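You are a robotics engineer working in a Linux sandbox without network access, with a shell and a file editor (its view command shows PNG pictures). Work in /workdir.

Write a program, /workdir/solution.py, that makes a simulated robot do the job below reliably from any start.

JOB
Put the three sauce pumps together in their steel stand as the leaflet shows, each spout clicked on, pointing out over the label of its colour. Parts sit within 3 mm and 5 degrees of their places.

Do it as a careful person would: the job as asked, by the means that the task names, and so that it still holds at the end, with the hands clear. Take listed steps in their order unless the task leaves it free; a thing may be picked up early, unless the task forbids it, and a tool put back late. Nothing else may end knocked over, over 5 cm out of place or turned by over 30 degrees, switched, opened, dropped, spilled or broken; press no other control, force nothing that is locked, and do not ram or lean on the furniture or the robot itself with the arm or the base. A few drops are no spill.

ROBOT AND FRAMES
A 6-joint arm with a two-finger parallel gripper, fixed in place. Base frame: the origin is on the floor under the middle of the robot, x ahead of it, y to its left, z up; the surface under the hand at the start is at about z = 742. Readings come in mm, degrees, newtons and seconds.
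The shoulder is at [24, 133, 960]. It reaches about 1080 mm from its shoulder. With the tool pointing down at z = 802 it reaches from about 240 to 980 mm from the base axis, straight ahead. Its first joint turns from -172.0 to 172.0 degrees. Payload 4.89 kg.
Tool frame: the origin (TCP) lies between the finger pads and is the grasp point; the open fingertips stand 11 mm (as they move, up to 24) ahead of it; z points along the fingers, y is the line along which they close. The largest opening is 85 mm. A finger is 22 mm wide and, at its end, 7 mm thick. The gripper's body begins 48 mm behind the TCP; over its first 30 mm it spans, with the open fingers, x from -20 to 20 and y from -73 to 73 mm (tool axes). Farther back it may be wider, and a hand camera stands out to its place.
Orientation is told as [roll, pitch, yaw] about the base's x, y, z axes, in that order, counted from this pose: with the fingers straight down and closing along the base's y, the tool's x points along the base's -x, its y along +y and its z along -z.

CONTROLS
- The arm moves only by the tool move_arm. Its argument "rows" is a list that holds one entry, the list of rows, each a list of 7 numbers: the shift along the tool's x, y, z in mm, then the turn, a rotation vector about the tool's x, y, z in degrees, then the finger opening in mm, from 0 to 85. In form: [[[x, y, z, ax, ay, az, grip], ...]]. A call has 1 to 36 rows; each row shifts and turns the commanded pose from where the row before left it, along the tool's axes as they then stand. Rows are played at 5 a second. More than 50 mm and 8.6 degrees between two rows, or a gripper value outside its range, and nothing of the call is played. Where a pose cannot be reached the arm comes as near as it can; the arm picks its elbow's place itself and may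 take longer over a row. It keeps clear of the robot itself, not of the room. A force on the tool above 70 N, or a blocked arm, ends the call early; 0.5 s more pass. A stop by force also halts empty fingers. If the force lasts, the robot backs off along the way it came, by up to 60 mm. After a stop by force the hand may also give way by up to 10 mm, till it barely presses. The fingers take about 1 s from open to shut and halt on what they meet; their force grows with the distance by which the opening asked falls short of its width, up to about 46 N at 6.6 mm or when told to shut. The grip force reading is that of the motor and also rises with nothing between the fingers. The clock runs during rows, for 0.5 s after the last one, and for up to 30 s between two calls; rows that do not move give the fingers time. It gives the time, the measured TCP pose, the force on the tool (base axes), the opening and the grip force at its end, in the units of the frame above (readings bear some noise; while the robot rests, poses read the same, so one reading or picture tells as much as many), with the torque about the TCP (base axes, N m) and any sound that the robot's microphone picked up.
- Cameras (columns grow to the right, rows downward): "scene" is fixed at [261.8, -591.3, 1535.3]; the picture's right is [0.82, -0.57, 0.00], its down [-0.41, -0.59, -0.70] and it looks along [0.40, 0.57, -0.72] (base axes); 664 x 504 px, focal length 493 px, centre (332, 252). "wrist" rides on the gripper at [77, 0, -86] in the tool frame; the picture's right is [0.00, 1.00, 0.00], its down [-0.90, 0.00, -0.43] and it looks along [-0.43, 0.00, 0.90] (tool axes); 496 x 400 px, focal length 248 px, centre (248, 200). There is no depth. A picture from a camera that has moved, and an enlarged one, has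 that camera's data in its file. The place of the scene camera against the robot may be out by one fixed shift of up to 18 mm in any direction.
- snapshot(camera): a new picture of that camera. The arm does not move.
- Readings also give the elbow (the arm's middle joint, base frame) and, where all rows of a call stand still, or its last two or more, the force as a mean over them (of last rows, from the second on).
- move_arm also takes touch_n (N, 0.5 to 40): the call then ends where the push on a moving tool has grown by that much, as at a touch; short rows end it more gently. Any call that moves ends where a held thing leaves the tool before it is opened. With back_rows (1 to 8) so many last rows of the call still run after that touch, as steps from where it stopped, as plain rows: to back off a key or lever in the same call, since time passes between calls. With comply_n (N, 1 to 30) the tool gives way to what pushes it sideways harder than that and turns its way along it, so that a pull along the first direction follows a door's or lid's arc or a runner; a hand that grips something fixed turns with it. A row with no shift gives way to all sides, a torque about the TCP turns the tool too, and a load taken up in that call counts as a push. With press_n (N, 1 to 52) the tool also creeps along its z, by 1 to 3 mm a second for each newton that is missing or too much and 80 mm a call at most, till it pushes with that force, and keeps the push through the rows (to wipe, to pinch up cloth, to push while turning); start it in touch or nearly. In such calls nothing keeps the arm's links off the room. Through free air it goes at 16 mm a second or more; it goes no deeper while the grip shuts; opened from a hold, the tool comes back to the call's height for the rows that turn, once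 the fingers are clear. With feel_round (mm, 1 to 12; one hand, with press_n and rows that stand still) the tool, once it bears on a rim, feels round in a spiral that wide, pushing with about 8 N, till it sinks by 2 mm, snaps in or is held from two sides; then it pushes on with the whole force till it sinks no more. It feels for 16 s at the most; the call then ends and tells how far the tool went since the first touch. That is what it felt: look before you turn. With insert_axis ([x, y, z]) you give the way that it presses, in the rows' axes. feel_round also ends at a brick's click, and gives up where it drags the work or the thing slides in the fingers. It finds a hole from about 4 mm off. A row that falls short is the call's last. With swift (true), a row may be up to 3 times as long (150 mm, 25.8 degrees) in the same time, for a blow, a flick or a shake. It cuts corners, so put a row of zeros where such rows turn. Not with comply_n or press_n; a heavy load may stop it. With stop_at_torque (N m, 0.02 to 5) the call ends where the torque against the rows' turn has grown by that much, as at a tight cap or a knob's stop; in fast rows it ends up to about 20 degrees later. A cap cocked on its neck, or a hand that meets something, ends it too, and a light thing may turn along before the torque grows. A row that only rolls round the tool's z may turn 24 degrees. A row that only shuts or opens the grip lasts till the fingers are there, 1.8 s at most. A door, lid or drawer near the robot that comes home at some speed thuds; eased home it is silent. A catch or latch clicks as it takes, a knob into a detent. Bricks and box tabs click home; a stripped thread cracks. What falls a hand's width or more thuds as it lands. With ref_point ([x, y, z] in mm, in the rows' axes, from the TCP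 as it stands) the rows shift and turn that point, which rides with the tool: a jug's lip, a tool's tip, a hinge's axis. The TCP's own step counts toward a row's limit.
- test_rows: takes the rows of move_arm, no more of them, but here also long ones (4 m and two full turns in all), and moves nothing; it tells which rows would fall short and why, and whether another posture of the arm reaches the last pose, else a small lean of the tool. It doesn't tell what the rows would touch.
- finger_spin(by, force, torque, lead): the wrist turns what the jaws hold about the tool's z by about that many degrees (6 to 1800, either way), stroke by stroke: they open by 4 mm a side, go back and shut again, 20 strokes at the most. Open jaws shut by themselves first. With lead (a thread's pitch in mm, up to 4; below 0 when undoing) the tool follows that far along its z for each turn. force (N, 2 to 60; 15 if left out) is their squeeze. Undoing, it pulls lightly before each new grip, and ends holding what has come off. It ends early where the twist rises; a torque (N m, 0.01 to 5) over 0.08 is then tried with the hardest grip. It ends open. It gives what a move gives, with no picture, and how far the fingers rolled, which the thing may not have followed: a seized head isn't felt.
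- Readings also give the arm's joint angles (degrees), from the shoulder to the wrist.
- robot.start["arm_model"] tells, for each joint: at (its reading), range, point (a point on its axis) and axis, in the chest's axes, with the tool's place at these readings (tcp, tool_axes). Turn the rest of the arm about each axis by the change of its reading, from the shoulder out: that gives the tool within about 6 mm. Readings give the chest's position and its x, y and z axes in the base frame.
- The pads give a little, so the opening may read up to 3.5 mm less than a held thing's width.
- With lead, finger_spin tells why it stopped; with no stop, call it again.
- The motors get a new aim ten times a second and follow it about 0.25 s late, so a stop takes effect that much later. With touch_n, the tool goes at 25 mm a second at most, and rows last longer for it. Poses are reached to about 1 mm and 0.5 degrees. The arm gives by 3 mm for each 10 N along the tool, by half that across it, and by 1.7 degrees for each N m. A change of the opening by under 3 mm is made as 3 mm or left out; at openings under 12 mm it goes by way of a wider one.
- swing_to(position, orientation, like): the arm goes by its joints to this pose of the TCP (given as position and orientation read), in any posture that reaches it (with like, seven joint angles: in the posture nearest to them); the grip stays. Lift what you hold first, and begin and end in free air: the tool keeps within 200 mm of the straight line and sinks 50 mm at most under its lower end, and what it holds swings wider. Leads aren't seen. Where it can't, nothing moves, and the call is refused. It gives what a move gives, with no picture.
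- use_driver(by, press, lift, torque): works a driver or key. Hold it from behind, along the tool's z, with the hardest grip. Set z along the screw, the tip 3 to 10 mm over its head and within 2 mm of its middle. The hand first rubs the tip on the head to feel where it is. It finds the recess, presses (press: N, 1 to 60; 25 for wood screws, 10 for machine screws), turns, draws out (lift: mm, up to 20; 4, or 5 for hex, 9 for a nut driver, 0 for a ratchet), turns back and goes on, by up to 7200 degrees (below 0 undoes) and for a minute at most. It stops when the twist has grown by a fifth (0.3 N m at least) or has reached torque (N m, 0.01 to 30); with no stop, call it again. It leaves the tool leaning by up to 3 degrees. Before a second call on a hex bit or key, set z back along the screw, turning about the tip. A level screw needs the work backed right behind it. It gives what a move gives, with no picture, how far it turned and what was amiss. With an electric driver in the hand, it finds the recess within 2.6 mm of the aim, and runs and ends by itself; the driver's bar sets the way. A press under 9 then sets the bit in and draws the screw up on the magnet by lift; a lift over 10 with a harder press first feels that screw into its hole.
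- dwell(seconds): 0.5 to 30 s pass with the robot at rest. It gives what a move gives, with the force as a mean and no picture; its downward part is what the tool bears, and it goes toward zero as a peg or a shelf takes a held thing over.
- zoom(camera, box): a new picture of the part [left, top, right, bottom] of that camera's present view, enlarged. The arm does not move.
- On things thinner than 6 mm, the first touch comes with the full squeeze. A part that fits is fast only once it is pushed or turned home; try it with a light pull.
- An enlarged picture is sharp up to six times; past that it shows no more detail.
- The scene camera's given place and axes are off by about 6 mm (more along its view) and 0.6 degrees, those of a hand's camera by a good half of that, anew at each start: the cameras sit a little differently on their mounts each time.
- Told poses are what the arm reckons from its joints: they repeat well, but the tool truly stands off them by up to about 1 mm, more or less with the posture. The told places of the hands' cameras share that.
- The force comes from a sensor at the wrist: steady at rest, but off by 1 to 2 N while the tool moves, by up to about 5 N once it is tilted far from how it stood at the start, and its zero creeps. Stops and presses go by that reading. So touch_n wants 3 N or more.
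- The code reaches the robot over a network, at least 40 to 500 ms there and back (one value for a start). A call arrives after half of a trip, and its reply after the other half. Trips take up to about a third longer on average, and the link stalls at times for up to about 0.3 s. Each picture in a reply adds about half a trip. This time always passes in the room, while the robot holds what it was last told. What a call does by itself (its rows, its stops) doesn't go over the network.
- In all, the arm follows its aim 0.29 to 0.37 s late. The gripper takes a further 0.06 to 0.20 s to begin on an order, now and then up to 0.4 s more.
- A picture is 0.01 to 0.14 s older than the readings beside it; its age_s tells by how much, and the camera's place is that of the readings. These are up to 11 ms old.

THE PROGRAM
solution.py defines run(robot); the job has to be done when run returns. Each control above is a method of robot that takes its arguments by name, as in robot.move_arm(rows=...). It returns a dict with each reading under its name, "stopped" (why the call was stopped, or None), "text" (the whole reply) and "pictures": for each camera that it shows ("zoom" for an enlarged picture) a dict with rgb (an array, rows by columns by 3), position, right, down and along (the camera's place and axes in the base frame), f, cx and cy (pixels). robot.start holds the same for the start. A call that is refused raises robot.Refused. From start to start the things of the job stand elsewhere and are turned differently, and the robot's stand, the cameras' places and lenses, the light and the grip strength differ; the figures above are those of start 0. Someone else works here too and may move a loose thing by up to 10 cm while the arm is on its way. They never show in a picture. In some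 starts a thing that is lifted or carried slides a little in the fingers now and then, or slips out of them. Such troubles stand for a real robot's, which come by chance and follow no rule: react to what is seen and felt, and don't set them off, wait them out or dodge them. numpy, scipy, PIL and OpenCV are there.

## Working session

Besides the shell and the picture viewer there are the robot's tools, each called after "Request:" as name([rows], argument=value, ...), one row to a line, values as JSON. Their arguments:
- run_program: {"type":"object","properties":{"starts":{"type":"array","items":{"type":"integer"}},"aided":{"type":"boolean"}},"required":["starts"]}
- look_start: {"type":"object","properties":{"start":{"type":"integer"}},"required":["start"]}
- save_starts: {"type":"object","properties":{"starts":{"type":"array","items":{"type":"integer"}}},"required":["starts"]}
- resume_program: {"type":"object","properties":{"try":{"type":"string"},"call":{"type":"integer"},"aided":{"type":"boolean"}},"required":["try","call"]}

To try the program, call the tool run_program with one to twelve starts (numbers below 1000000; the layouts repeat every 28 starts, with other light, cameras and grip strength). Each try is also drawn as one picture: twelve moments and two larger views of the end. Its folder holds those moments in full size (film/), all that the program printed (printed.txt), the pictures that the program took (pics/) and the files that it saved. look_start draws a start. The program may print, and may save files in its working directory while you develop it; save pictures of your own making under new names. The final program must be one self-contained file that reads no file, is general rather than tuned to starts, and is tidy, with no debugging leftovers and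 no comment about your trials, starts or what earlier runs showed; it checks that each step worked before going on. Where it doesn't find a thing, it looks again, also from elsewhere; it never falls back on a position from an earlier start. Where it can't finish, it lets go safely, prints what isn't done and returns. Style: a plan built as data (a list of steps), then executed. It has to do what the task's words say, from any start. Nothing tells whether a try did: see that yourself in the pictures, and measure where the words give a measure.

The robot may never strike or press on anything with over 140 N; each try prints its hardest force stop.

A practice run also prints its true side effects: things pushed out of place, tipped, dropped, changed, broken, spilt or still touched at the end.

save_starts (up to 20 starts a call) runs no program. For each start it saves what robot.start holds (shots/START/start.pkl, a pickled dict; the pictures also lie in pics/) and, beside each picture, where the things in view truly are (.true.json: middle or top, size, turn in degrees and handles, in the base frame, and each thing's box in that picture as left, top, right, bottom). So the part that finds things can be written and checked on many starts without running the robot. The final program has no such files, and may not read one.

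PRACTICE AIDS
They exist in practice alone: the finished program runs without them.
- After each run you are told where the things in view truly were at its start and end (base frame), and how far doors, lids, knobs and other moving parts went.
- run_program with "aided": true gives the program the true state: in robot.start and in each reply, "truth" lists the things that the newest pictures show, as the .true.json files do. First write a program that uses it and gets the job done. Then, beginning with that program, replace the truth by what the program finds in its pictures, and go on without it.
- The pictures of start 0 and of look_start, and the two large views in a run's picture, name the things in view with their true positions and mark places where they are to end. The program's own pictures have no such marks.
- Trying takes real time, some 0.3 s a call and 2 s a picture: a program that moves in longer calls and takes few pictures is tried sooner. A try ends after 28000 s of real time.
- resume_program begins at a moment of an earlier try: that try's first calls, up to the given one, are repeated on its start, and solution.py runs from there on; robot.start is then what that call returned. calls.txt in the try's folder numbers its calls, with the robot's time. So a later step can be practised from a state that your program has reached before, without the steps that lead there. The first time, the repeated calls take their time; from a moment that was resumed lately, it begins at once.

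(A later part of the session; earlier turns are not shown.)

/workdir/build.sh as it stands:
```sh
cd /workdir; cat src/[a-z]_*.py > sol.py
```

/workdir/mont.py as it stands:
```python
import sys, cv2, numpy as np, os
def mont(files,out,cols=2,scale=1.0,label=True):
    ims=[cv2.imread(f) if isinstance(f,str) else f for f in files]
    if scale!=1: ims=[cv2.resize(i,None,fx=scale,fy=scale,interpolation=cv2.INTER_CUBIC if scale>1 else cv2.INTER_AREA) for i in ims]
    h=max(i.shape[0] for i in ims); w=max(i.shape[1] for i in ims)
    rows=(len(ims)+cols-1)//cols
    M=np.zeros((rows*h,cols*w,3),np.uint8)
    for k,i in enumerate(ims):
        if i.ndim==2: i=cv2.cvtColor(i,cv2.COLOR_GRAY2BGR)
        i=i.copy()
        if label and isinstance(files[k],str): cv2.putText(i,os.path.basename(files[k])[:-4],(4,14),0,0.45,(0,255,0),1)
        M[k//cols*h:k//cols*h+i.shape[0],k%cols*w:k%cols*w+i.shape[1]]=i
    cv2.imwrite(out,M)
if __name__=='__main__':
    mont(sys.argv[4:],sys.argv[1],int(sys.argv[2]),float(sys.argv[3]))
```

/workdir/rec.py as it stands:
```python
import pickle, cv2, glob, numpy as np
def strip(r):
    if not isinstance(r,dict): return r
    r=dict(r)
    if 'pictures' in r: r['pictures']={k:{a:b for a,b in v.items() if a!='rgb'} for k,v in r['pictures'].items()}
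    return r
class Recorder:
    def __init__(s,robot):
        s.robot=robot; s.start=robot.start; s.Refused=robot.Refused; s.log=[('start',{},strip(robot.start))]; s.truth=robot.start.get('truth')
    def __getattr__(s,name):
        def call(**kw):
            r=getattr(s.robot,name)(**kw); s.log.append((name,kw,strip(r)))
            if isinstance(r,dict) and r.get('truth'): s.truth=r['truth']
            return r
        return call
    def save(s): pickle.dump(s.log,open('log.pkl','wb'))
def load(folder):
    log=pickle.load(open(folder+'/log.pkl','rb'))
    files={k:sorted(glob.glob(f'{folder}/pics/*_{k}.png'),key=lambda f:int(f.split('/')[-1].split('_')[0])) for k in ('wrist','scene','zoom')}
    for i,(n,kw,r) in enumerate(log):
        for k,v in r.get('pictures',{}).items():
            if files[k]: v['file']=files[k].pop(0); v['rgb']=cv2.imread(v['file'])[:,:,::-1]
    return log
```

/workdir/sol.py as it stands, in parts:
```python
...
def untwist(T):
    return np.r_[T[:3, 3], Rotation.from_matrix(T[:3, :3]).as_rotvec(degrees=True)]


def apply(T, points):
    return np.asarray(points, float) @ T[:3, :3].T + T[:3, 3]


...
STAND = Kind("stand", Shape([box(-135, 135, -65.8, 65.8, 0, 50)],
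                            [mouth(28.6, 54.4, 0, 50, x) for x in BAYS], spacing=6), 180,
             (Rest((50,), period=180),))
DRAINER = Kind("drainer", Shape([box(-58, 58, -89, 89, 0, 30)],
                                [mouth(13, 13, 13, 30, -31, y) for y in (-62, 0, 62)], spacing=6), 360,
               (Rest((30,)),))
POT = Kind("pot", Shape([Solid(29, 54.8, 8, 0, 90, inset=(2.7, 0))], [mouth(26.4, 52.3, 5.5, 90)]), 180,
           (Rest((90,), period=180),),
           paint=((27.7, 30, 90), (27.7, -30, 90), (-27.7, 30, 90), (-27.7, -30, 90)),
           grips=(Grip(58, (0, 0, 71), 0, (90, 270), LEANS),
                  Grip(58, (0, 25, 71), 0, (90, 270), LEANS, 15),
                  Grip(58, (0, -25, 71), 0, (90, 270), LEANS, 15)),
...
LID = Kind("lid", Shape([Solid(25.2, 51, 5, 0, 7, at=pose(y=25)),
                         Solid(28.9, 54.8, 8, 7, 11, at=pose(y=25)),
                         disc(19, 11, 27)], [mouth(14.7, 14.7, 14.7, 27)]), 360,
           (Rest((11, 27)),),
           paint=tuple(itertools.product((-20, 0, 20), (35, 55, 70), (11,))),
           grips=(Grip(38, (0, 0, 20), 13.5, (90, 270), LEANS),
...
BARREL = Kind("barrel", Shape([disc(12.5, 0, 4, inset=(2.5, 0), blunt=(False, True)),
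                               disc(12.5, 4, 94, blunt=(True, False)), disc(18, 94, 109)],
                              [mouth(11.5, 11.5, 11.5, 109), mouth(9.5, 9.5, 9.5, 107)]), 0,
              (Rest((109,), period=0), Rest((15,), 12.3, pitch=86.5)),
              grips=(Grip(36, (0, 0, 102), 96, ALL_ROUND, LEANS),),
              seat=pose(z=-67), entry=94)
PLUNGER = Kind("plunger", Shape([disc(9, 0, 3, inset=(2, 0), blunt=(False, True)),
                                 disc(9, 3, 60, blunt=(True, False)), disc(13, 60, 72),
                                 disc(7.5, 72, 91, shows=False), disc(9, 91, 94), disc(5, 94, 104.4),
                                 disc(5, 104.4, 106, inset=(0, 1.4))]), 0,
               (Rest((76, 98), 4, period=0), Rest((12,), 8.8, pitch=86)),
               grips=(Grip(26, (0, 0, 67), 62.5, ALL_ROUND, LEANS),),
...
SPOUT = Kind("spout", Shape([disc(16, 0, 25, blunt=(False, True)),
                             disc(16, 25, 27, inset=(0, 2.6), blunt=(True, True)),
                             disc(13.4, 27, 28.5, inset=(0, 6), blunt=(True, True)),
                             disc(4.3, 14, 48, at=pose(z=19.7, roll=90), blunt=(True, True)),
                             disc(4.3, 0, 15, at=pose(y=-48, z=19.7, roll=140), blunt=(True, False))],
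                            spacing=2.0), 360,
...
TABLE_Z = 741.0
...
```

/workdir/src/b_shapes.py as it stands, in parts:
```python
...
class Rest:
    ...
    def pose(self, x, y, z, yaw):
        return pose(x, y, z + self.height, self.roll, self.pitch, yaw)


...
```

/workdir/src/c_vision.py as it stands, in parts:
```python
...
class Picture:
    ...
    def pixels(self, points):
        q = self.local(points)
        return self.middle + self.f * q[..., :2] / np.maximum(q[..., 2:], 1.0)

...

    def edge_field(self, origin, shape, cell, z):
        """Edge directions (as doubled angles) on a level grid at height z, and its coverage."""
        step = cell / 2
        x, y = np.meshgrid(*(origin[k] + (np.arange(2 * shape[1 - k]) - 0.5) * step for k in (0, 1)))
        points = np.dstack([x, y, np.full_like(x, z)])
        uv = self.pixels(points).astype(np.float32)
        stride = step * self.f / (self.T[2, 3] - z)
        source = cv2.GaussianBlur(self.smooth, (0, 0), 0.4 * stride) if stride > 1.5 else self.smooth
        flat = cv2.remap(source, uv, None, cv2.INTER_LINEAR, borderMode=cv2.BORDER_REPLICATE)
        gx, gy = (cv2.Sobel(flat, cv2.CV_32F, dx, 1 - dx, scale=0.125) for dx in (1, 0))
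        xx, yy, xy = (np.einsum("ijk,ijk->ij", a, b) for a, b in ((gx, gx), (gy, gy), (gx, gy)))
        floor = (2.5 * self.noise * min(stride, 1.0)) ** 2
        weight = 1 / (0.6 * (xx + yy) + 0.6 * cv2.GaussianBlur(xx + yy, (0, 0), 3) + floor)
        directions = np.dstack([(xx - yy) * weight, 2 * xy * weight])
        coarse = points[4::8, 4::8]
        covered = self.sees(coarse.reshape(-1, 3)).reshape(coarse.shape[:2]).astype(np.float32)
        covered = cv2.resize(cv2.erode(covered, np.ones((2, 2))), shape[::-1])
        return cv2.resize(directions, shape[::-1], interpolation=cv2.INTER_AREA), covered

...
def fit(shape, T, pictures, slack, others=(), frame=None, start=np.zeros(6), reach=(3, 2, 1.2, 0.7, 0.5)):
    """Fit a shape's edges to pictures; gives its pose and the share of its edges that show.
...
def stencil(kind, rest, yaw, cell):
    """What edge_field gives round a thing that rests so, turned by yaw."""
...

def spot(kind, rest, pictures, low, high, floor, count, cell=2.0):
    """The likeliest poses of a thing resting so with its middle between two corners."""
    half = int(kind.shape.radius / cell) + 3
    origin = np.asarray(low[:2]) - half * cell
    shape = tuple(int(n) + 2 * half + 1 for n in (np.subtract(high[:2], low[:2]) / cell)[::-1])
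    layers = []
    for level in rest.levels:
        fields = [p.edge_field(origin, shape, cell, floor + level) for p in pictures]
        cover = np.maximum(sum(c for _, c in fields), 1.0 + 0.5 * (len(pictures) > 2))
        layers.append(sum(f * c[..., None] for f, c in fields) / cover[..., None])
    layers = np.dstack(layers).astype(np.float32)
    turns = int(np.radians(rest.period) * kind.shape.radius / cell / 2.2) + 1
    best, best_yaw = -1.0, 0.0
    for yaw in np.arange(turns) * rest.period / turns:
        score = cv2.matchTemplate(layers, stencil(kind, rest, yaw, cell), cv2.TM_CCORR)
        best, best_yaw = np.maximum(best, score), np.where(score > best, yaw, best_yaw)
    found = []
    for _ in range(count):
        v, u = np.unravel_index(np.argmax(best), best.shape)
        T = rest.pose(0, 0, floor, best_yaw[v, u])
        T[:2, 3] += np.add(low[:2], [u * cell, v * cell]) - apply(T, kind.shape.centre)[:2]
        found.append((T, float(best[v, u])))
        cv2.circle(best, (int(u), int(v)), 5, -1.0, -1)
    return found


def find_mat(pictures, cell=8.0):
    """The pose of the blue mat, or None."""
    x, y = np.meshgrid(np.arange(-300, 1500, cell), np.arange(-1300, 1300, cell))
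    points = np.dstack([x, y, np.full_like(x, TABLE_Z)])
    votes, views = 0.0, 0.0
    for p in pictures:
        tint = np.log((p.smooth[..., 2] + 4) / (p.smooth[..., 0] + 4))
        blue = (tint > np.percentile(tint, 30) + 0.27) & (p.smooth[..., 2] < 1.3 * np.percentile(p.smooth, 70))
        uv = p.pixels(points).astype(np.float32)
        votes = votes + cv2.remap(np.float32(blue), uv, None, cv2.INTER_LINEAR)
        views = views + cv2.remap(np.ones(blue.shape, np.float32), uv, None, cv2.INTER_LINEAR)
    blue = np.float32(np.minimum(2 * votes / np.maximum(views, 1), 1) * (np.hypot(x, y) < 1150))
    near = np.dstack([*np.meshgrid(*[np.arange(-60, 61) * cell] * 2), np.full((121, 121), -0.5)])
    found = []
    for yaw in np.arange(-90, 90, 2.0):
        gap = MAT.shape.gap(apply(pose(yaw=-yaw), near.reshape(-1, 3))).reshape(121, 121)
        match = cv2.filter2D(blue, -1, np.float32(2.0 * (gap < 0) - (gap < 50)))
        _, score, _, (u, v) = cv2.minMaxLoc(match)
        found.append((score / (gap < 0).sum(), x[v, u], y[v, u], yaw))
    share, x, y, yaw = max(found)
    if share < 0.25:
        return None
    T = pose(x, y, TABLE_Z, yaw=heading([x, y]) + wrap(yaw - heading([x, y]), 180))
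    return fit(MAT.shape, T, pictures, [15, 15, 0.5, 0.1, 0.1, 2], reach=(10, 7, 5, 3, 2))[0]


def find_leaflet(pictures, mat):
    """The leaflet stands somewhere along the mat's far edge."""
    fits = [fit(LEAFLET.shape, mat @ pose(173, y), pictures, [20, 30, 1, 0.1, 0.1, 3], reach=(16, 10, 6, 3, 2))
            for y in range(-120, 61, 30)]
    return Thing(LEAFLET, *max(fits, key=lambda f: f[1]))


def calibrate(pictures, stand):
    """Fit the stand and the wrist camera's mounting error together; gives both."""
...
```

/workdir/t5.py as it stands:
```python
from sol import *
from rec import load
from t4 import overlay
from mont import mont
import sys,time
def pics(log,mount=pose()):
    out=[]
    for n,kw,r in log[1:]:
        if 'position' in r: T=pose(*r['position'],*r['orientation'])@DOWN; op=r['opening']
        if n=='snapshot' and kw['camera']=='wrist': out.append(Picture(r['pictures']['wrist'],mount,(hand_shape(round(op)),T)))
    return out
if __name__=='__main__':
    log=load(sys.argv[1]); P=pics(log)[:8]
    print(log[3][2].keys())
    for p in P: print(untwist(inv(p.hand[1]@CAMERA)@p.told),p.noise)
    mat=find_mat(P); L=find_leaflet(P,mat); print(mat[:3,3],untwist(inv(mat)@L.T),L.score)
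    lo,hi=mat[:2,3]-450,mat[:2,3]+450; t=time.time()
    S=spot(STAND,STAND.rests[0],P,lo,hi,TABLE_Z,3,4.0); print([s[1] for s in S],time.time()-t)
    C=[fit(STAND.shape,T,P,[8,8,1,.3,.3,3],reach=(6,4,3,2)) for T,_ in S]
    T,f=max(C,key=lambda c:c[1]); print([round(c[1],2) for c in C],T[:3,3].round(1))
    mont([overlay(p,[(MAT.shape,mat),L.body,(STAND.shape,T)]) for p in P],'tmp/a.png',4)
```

View /workdir/tmp/a.png

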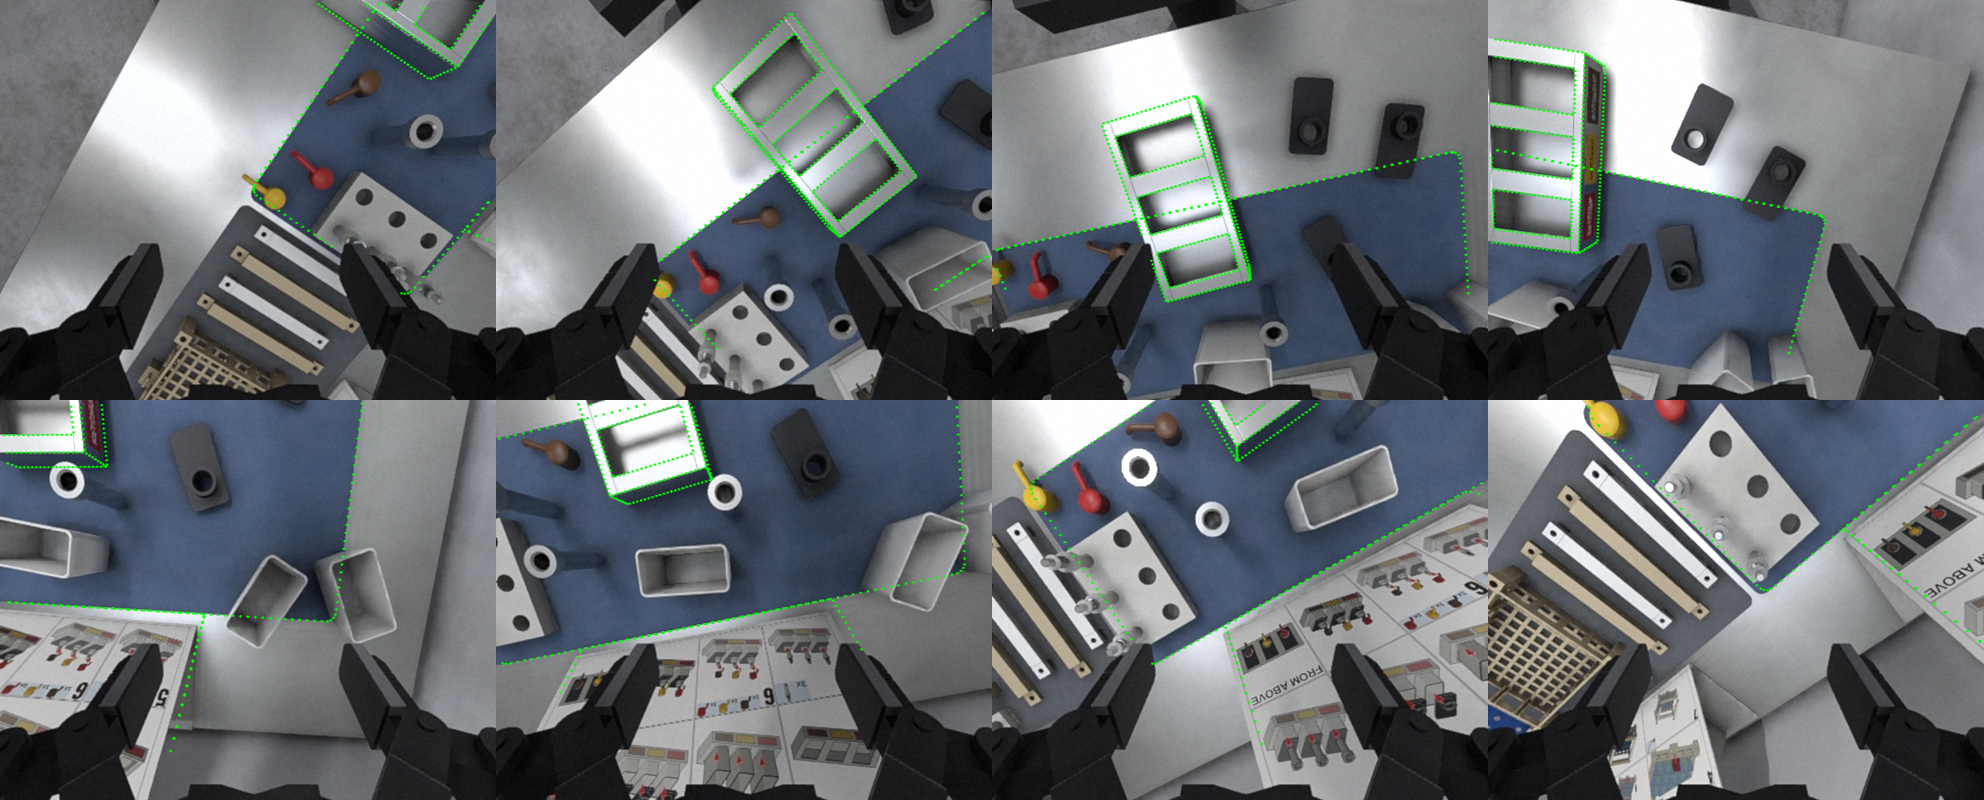

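```bash
cd /workdir; python3 - <<'E'
s=open('src/c_vision.py').read()
s=s.replace('''    def edge_field(self, origin, shape, cell, z):
        """Edge directions (as doubled angles) on a level grid at height z, and its coverage."""
        step = cell / 2
        x, y = np.meshgrid(*(origin[k] + (np.arange(2 * shape[1 - k]) - 0.5) * step for k in (0, 1)))
        points = np.dstack([x, y, np.full_like(x, z)])
        uv = self.pixels(points).astype(np.float32)
        stride = step * self.f / (self.T[2, 3] - z)''','''    def edge_field(self, corner, shape, cell):
        """Edge directions (as doubled angles) on a level grid laid from a pose, and its coverage."""
        step = cell / 2
        x, y = np.meshgrid(*((np.arange(2 * n) - 0.5) * step for n in shape[::-1]))
        points = apply(corner, np.dstack([x, y, 0 * x]))
        uv = self.pixels(points).astype(np.float32)
        stride = step * self.f / max(self.T[2, 3] - corner[2, 3], 30)''')
a=s.index('def spot('); b=s.index('def find_mat')
s=s[:a]+'''def spot(kind, rest, pictures, area, reach, cell=2.0):
    """Poses of a thing resting so, likeliest first, up to reach (x, y) from the pose area."""
    half = int(kind.shape.radius / cell) + 3
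    nx, ny = (int(r / cell) for r in reach)
    shape, layers = (2 * (ny + half) + 1, 2 * (nx + half) + 1), []
    for level in rest.levels:
        corner = area @ pose(-(nx + half) * cell, -(ny + half) * cell, level)
        fields = [p.edge_field(corner, shape, cell) for p in pictures]
        cover = np.maximum(sum(c for _, c in fields), 1.0 + 0.5 * (len(pictures) > 2))
        layers.append(sum(f * c[..., None] for f, c in fields) / cover[..., None])
    layers = np.dstack(layers).astype(np.float32)
    turns = int(np.radians(rest.period) * kind.shape.radius / cell / 2.2) + 1
    best, best_yaw = -1.0, 0.0
    for yaw in np.arange(turns) * rest.period / turns:
        score = cv2.matchTemplate(layers, stencil(kind, rest, yaw, cell), cv2.TM_CCORR)
        best, best_yaw = np.maximum(best, score), np.where(score > best, yaw, best_yaw)
    while best.max() > 0.05:
        v, u = np.unravel_index(np.argmax(best), best.shape)
        T = rest.pose(0, 0, 0, best_yaw[v, u])
        T[:2, 3] += np.array([u - nx, v - ny]) * cell - apply(T, kind.shape.centre)[:2]
        yield area @ T
        cv2.circle(best, (int(u), int(v)), 5, -1.0, -1)


'''+s[b:]
open('src/c_vision.py','w').write(s)
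E
sh build.sh; cat > t6.py <<'E'
from t5 import *
NAMES={'stand':STAND,'drainer':DRAINER,'pot':POT,'lid':LID,'barrel':BARREL,'plunger':PLUNGER,'spout':SPOUT}
def truths(log):
    out=[]
    for n,kw,r in log:
        for t in r.get('truth') or []:
            k=NAMES.get(t['name'].split()[-1])
            if k and not any(k is q[0] and norm(np.subtract(t['centre'],q[1]['centre']))<5 for q in out): out.append((k,t))
    return out
if __name__=='__main__':
  for f in sys.argv[1:]:
    log=load(f); P=pics(log)[:8]; tr=truths(log)
    mat=find_mat(P); L=find_leaflet(P,mat)
    area=mat@pose(-35,5); area[2,3]=TABLE_Z
    C=[fit(STAND.shape,T,P,[8,8,1,.3,.3,3],reach=(6,4,3,2)) for T in itertools.islice(spot(STAND,STAND.rests[0],P,area,(385,525),4.0),3)]
    T,_=max(C,key=lambda c:c[1]); m,T=calibrate(P,T); print(untwist(m),untwist(T))
    for kind in (DRAINER,POT,LID,BARREL,PLUNGER,SPOUT):
      for rest in kind.rests:
        t=time.time(); S=list(itertools.islice(spot(kind,rest,P,area,(385,525),3.0 if kind is DRAINER else 2.0),10)); t1=time.time()-t
        o=[]
        for T0 in S:
            T1,sc=fit(kind.shape,T0,P,[4,4,1,1,1,6],[L.body,(STAND.shape,T)],reach=(4,3,2,1.5))
            c=apply(T1,kind.shape.centre); d=min(norm((c-q['centre'])[:2]) for k,q in tr if k is kind)
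            o.append('%s%.2f'%('*%.0f:'%d if d<8 else '',sc))
        print(kind.name,' '.join(o),'t %.1f %.1f'%(t1,time.time()-t-t1))
E
python3 t6.py runs/010_start13 runs/010_start0
```

```text
[-1.66  0.92 -0.54 -0.19 -0.12  0.08] [442.69 -85.86 743.4   -0.02  -0.6    3.67]
drainer *1:0.78 0.43 0.40 0.44 0.35 0.19 0.18 0.33 0.19 0.21 t 1.1 0.4
pot *2:0.56 *2:0.62 *7:0.40 *3:0.47 0.37 0.31 0.26 0.34 0.29 0.34 t 2.1 0.5
lid *1:0.66 *3:0.67 *1:0.61 0.42 *6:0.45 0.41 0.40 0.36 0.00 0.40 t 4.5 0.4
barrel *2:0.62 *1:0.58 *1:0.58 0.10 0.08 0.12 0.15 0.20 0.10 0.17 t 0.7 0.4
barrel 0.20 0.19 0.15 0.15 0.16 0.17 0.15 0.15 0.15 0.20 t 2.2 0.4
plunger 0.24 0.14 0.16 *6:0.19 0.20 0.21 0.19 *0:0.41 *1:0.41 0.00 t 1.4 0.5
plunger 0.18 0.18 0.13 0.17 0.18 0.17 0.14 0.25 0.14 0.11 t 2.0 0.6
spout *1:0.65 *0:0.68 0.30 0.28 0.32 0.32 0.28 0.30 0.32 0.29 t 1.6 0.6
[-0.29 -1.5   0.83  0.3  -0.21 -0.29] [559.24  17.74 737.8   -0.13  -0.17  93.84]Traceback (most recent call last):
  File "/workdir/t6.py", line 23, in <module>
    c=apply(T1,kind.shape.centre); d=min(norm((c-q['centre'])[:2]) for k,q in tr if k is kind)
                                     ~~~^^^^^^^^^^^^^^^^^^^^^^^^^^^^^^^^^^^^^^^^^^^^^^^^^^^^^^
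ValueError: min() iterable argument is empty
```

```bash
cd /workdir; grep -h -E "^(set|open|   push)" runs/009_start0/printed.txt | cut -c1-210 | sed 's/M \[[^]]*\]//; s/the force on the tool changed by as much as was asked/TOUCH/' | head -24
```

```text
set 841.0 73.4 [558.7, 17.8, 841.4] [0.2, 0.1, 3.8] F [-0.2, -0.2, 1.5]  op 57.5 18.0 stop stopped in row 17: TOUCH; the commanded pose now l
open 74.6 [558.7, 17.8, 841.4] [0.3, 0.1, 3.8] F [0.0, -0.6, 0.6]  op 67.5 0.0 stop None ['mean force: [0.05, -0.36, 0.64]']
set 870.0 96.0 [533.4, 16.3, 870.6] [0.1, -0.1, 3.9] F [0.4, -0.1, 0.7]  op 38.1 26.4 stop stopped in row 6: TOUCH; the commanded pose now lies
open 97.4 [533.4, 16.3, 870.5] [0.2, 0.0, 3.9] F [-0.1, -0.3, 0.2]  op 50.0 0.1 stop None ['mean force: [-0.02, -0.21, 0.29]']
set 885.0 122.1 [534.8, 16.2, 884.8] [0.0, -0.1, 3.8] F [2.5, 0.8, 0.7]  op 34.8 26.1 stop stopped in row 28: TOUCH; the commanded pose now l
open 123.5 [533.2, 15.8, 884.8] [-0.1, 0.5, 3.9] F [0.5, 0.4, 0.9]  op 50.5 0.0 stop None ['mean force: [1.11, 0.48, 0.93]']
set 901.0 149.3 [534.5, 15.8, 901.0] [0.0, -0.2, 4.1] F [-3.1, 0.4, 30.1]  op 25.9 45.9 stop None []
open 151.5 [534.6, 15.8, 901.2] [0.0, -0.1, 4.1] F [0.0, 0.1, 0.7]  op 40.5 0.1 stop None ['mean force: [0.07, 0.03, 0.56]']
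set 937.0 172.7 [534.7, 15.7, 938.1] [-0.3, 0.1, 4.0] F [0.3, 0.1, 1.6]  op 32.1 45.7 stop stopped in row 7: TOUCH; the commanded pose now l
   push 174.1 [534.2, 16.2, 938.1] [-0.4, 0.0, 4.0] F [0.9, -0.6, 3.4]  op 32.1 45.9 stop None ['mean force: [1.04, -0.66, 3.11]']
   push 175.5 [534.3, 16.1, 938.0] [-0.4, 0.0, 4.0] F [-0.2, -0.1, 7.9]  op 32.1 46.1 stop None ['mean force: [-0.34, -0.34, 7.9]']
   push 176.8 [534.6, 16.1, 937.9] [-0.4, 0.0, 4.0] F [-0.6, -0.3, 10.5]  op 32.1 46.0 stop None ['mean force: [-0.82, -0.11, 10.6]']
   push 178.2 [535.1, 16.0, 937.8] [-0.2, 0.1, 4.0] F [-0.8, -0.1, 15.3]  op 32.1 46.1 stop None ['mean force: [-0.9, -0.26, 15.18]']
   push 179.6 [535.2, 16.1, 937.7] [-0.2, 0.1, 4.0] F [-0.4, -0.6, 17.8]  op 32.1 45.8 stop None ['mean force: [-0.33, -0.57, 17.64]']
   push 181.0 [535.2, 16.1, 937.6] [-0.2, 0.0, 4.0] F [-1.1, -0.4, 22.6]  op 32.1 45.6 stop None ['mean force: [-0.55, -0.04, 21.51]']
   push 182.4 [535.4, 15.8, 937.5] [-0.2, -0.1, 4.0] F [-0.3, 0.9, 24.4]  op 32.1 45.9 stop None ['mean force: [-0.36, 0.69, 24.44]']
   push 183.8 [535.2, 15.7, 936.7] [-0.2, 0.0, 4.0] F [-1.9, -0.1, 25.8]  op 32.1 46.0 stop None ['mean force: [-2.16, -0.3, 25.57]', 'heard: snap']
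   push 185.2 [535.4, 15.7, 936.4] [-0.2, -0.1, 4.0] F [-2.0, -0.6, 29.2]  op 32.1 45.6 stop None ['mean force: [-2.3, -0.47, 29.36]']
   push 186.5 [535.8, 15.9, 934.9] [-0.2, -0.1, 4.0] F [-1.9, -0.5, 29.3]  op 32.1 46.3 stop None ['mean force: [-2.14, -0.43, 29.31]']
   push 187.9 [535.9, 15.5, 933.7] [-0.1, -0.1, 4.0] F [-0.6, 1.1, 29.3]  op 32.1 45.5 stop None ['mean force: [-0.62, 1.18, 29.21]']
   push 189.3 [535.6, 15.8, 932.0] [-0.1, -0.3, 4.0] F [0.8, -0.2, 28.7]  op 32.1 46.3 stop None ['mean force: [0.34, -0.42, 29.01]']
   push 190.7 [535.8, 16.1, 931.0] [-0.1, -0.3, 4.0] F [-0.6, -0.8, 29.2]  op 32.1 45.7 stop None ['mean force: [-0.45, -1.01, 29.05]']
   push 192.2 [536.2, 15.4, 928.7] [0.0, -0.3, 4.0] F [-1.5, 1.0, 29.8]  op 32.1 45.8 stop None ['mean force: [-1.45, 1.04, 29.33]']
   push 193.6 [535.8, 15.7, 927.1] [0.0, -0.3, 4.0] F [0.8, 0.5, 28.4]  op 32.1 45.6 stop None ['mean force: [0.58, 0.62, 28.64]']
```

```bash
cd /workdir; grep -h -o -E "stopped in row.*" runs/00[6-9]_start0/printed.txt | cut -c1-250 | sort | uniq | head -8; grep -h -o "heard[^']*" runs/00*/printed.txt | sort | uniq -c
```

```text
stopped in row 15: the force on the tool changed by as much as was asked; the commanded pose now lies on the row's line, as far along as the tool got ["stopped in row 15: the force on the tool changed by as much as was asked; the commanded pose now l
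stopped in row 17: the force on the tool changed by as much as was asked; the commanded pose now lies on the row's line, as far along as the tool got ["stopped in row 17: the force on the tool changed by as much as was asked; the commanded pose now l
stopped in row 18: the force on the tool changed by as much as was asked; the commanded pose now lies on the row's line, as far along as the tool got ["stopped in row 18: the force on the tool changed by as much as was asked; the commanded pose now l
stopped in row 19: the force on the tool changed by as much as was asked; the commanded pose now lies on the row's line, as far along as the tool got ["stopped in row 19: the force on the tool changed by as much as was asked; the commanded pose now l
stopped in row 1: the held thing left the tool; the commanded pose is now the measured one ['mean force: [3.81, 2.02, 15.97]', 'stopped in row 1: the held thing left the tool; the commanded pose is now the measured one']
stopped in row 27: the force on the tool changed by as much as was asked; the commanded pose now lies on the row's line, as far along as the tool got ["stopped in row 27: the force on the tool changed by as much as was asked; the commanded pose now l
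stopped in row 28: the force on the tool changed by as much as was asked; the commanded pose now lies on the row's line, as far along as the tool got ["stopped in row 28: the force on the tool changed by as much as was asked; the commanded pose now l
stopped in row 3: the force on the tool changed by as much as was asked; the commanded pose now lies on the row's line, as far along as the tool got ["stopped in row 3: the force on the tool changed by as much as was asked; the commanded pose now lie
      1 heard: snap
```

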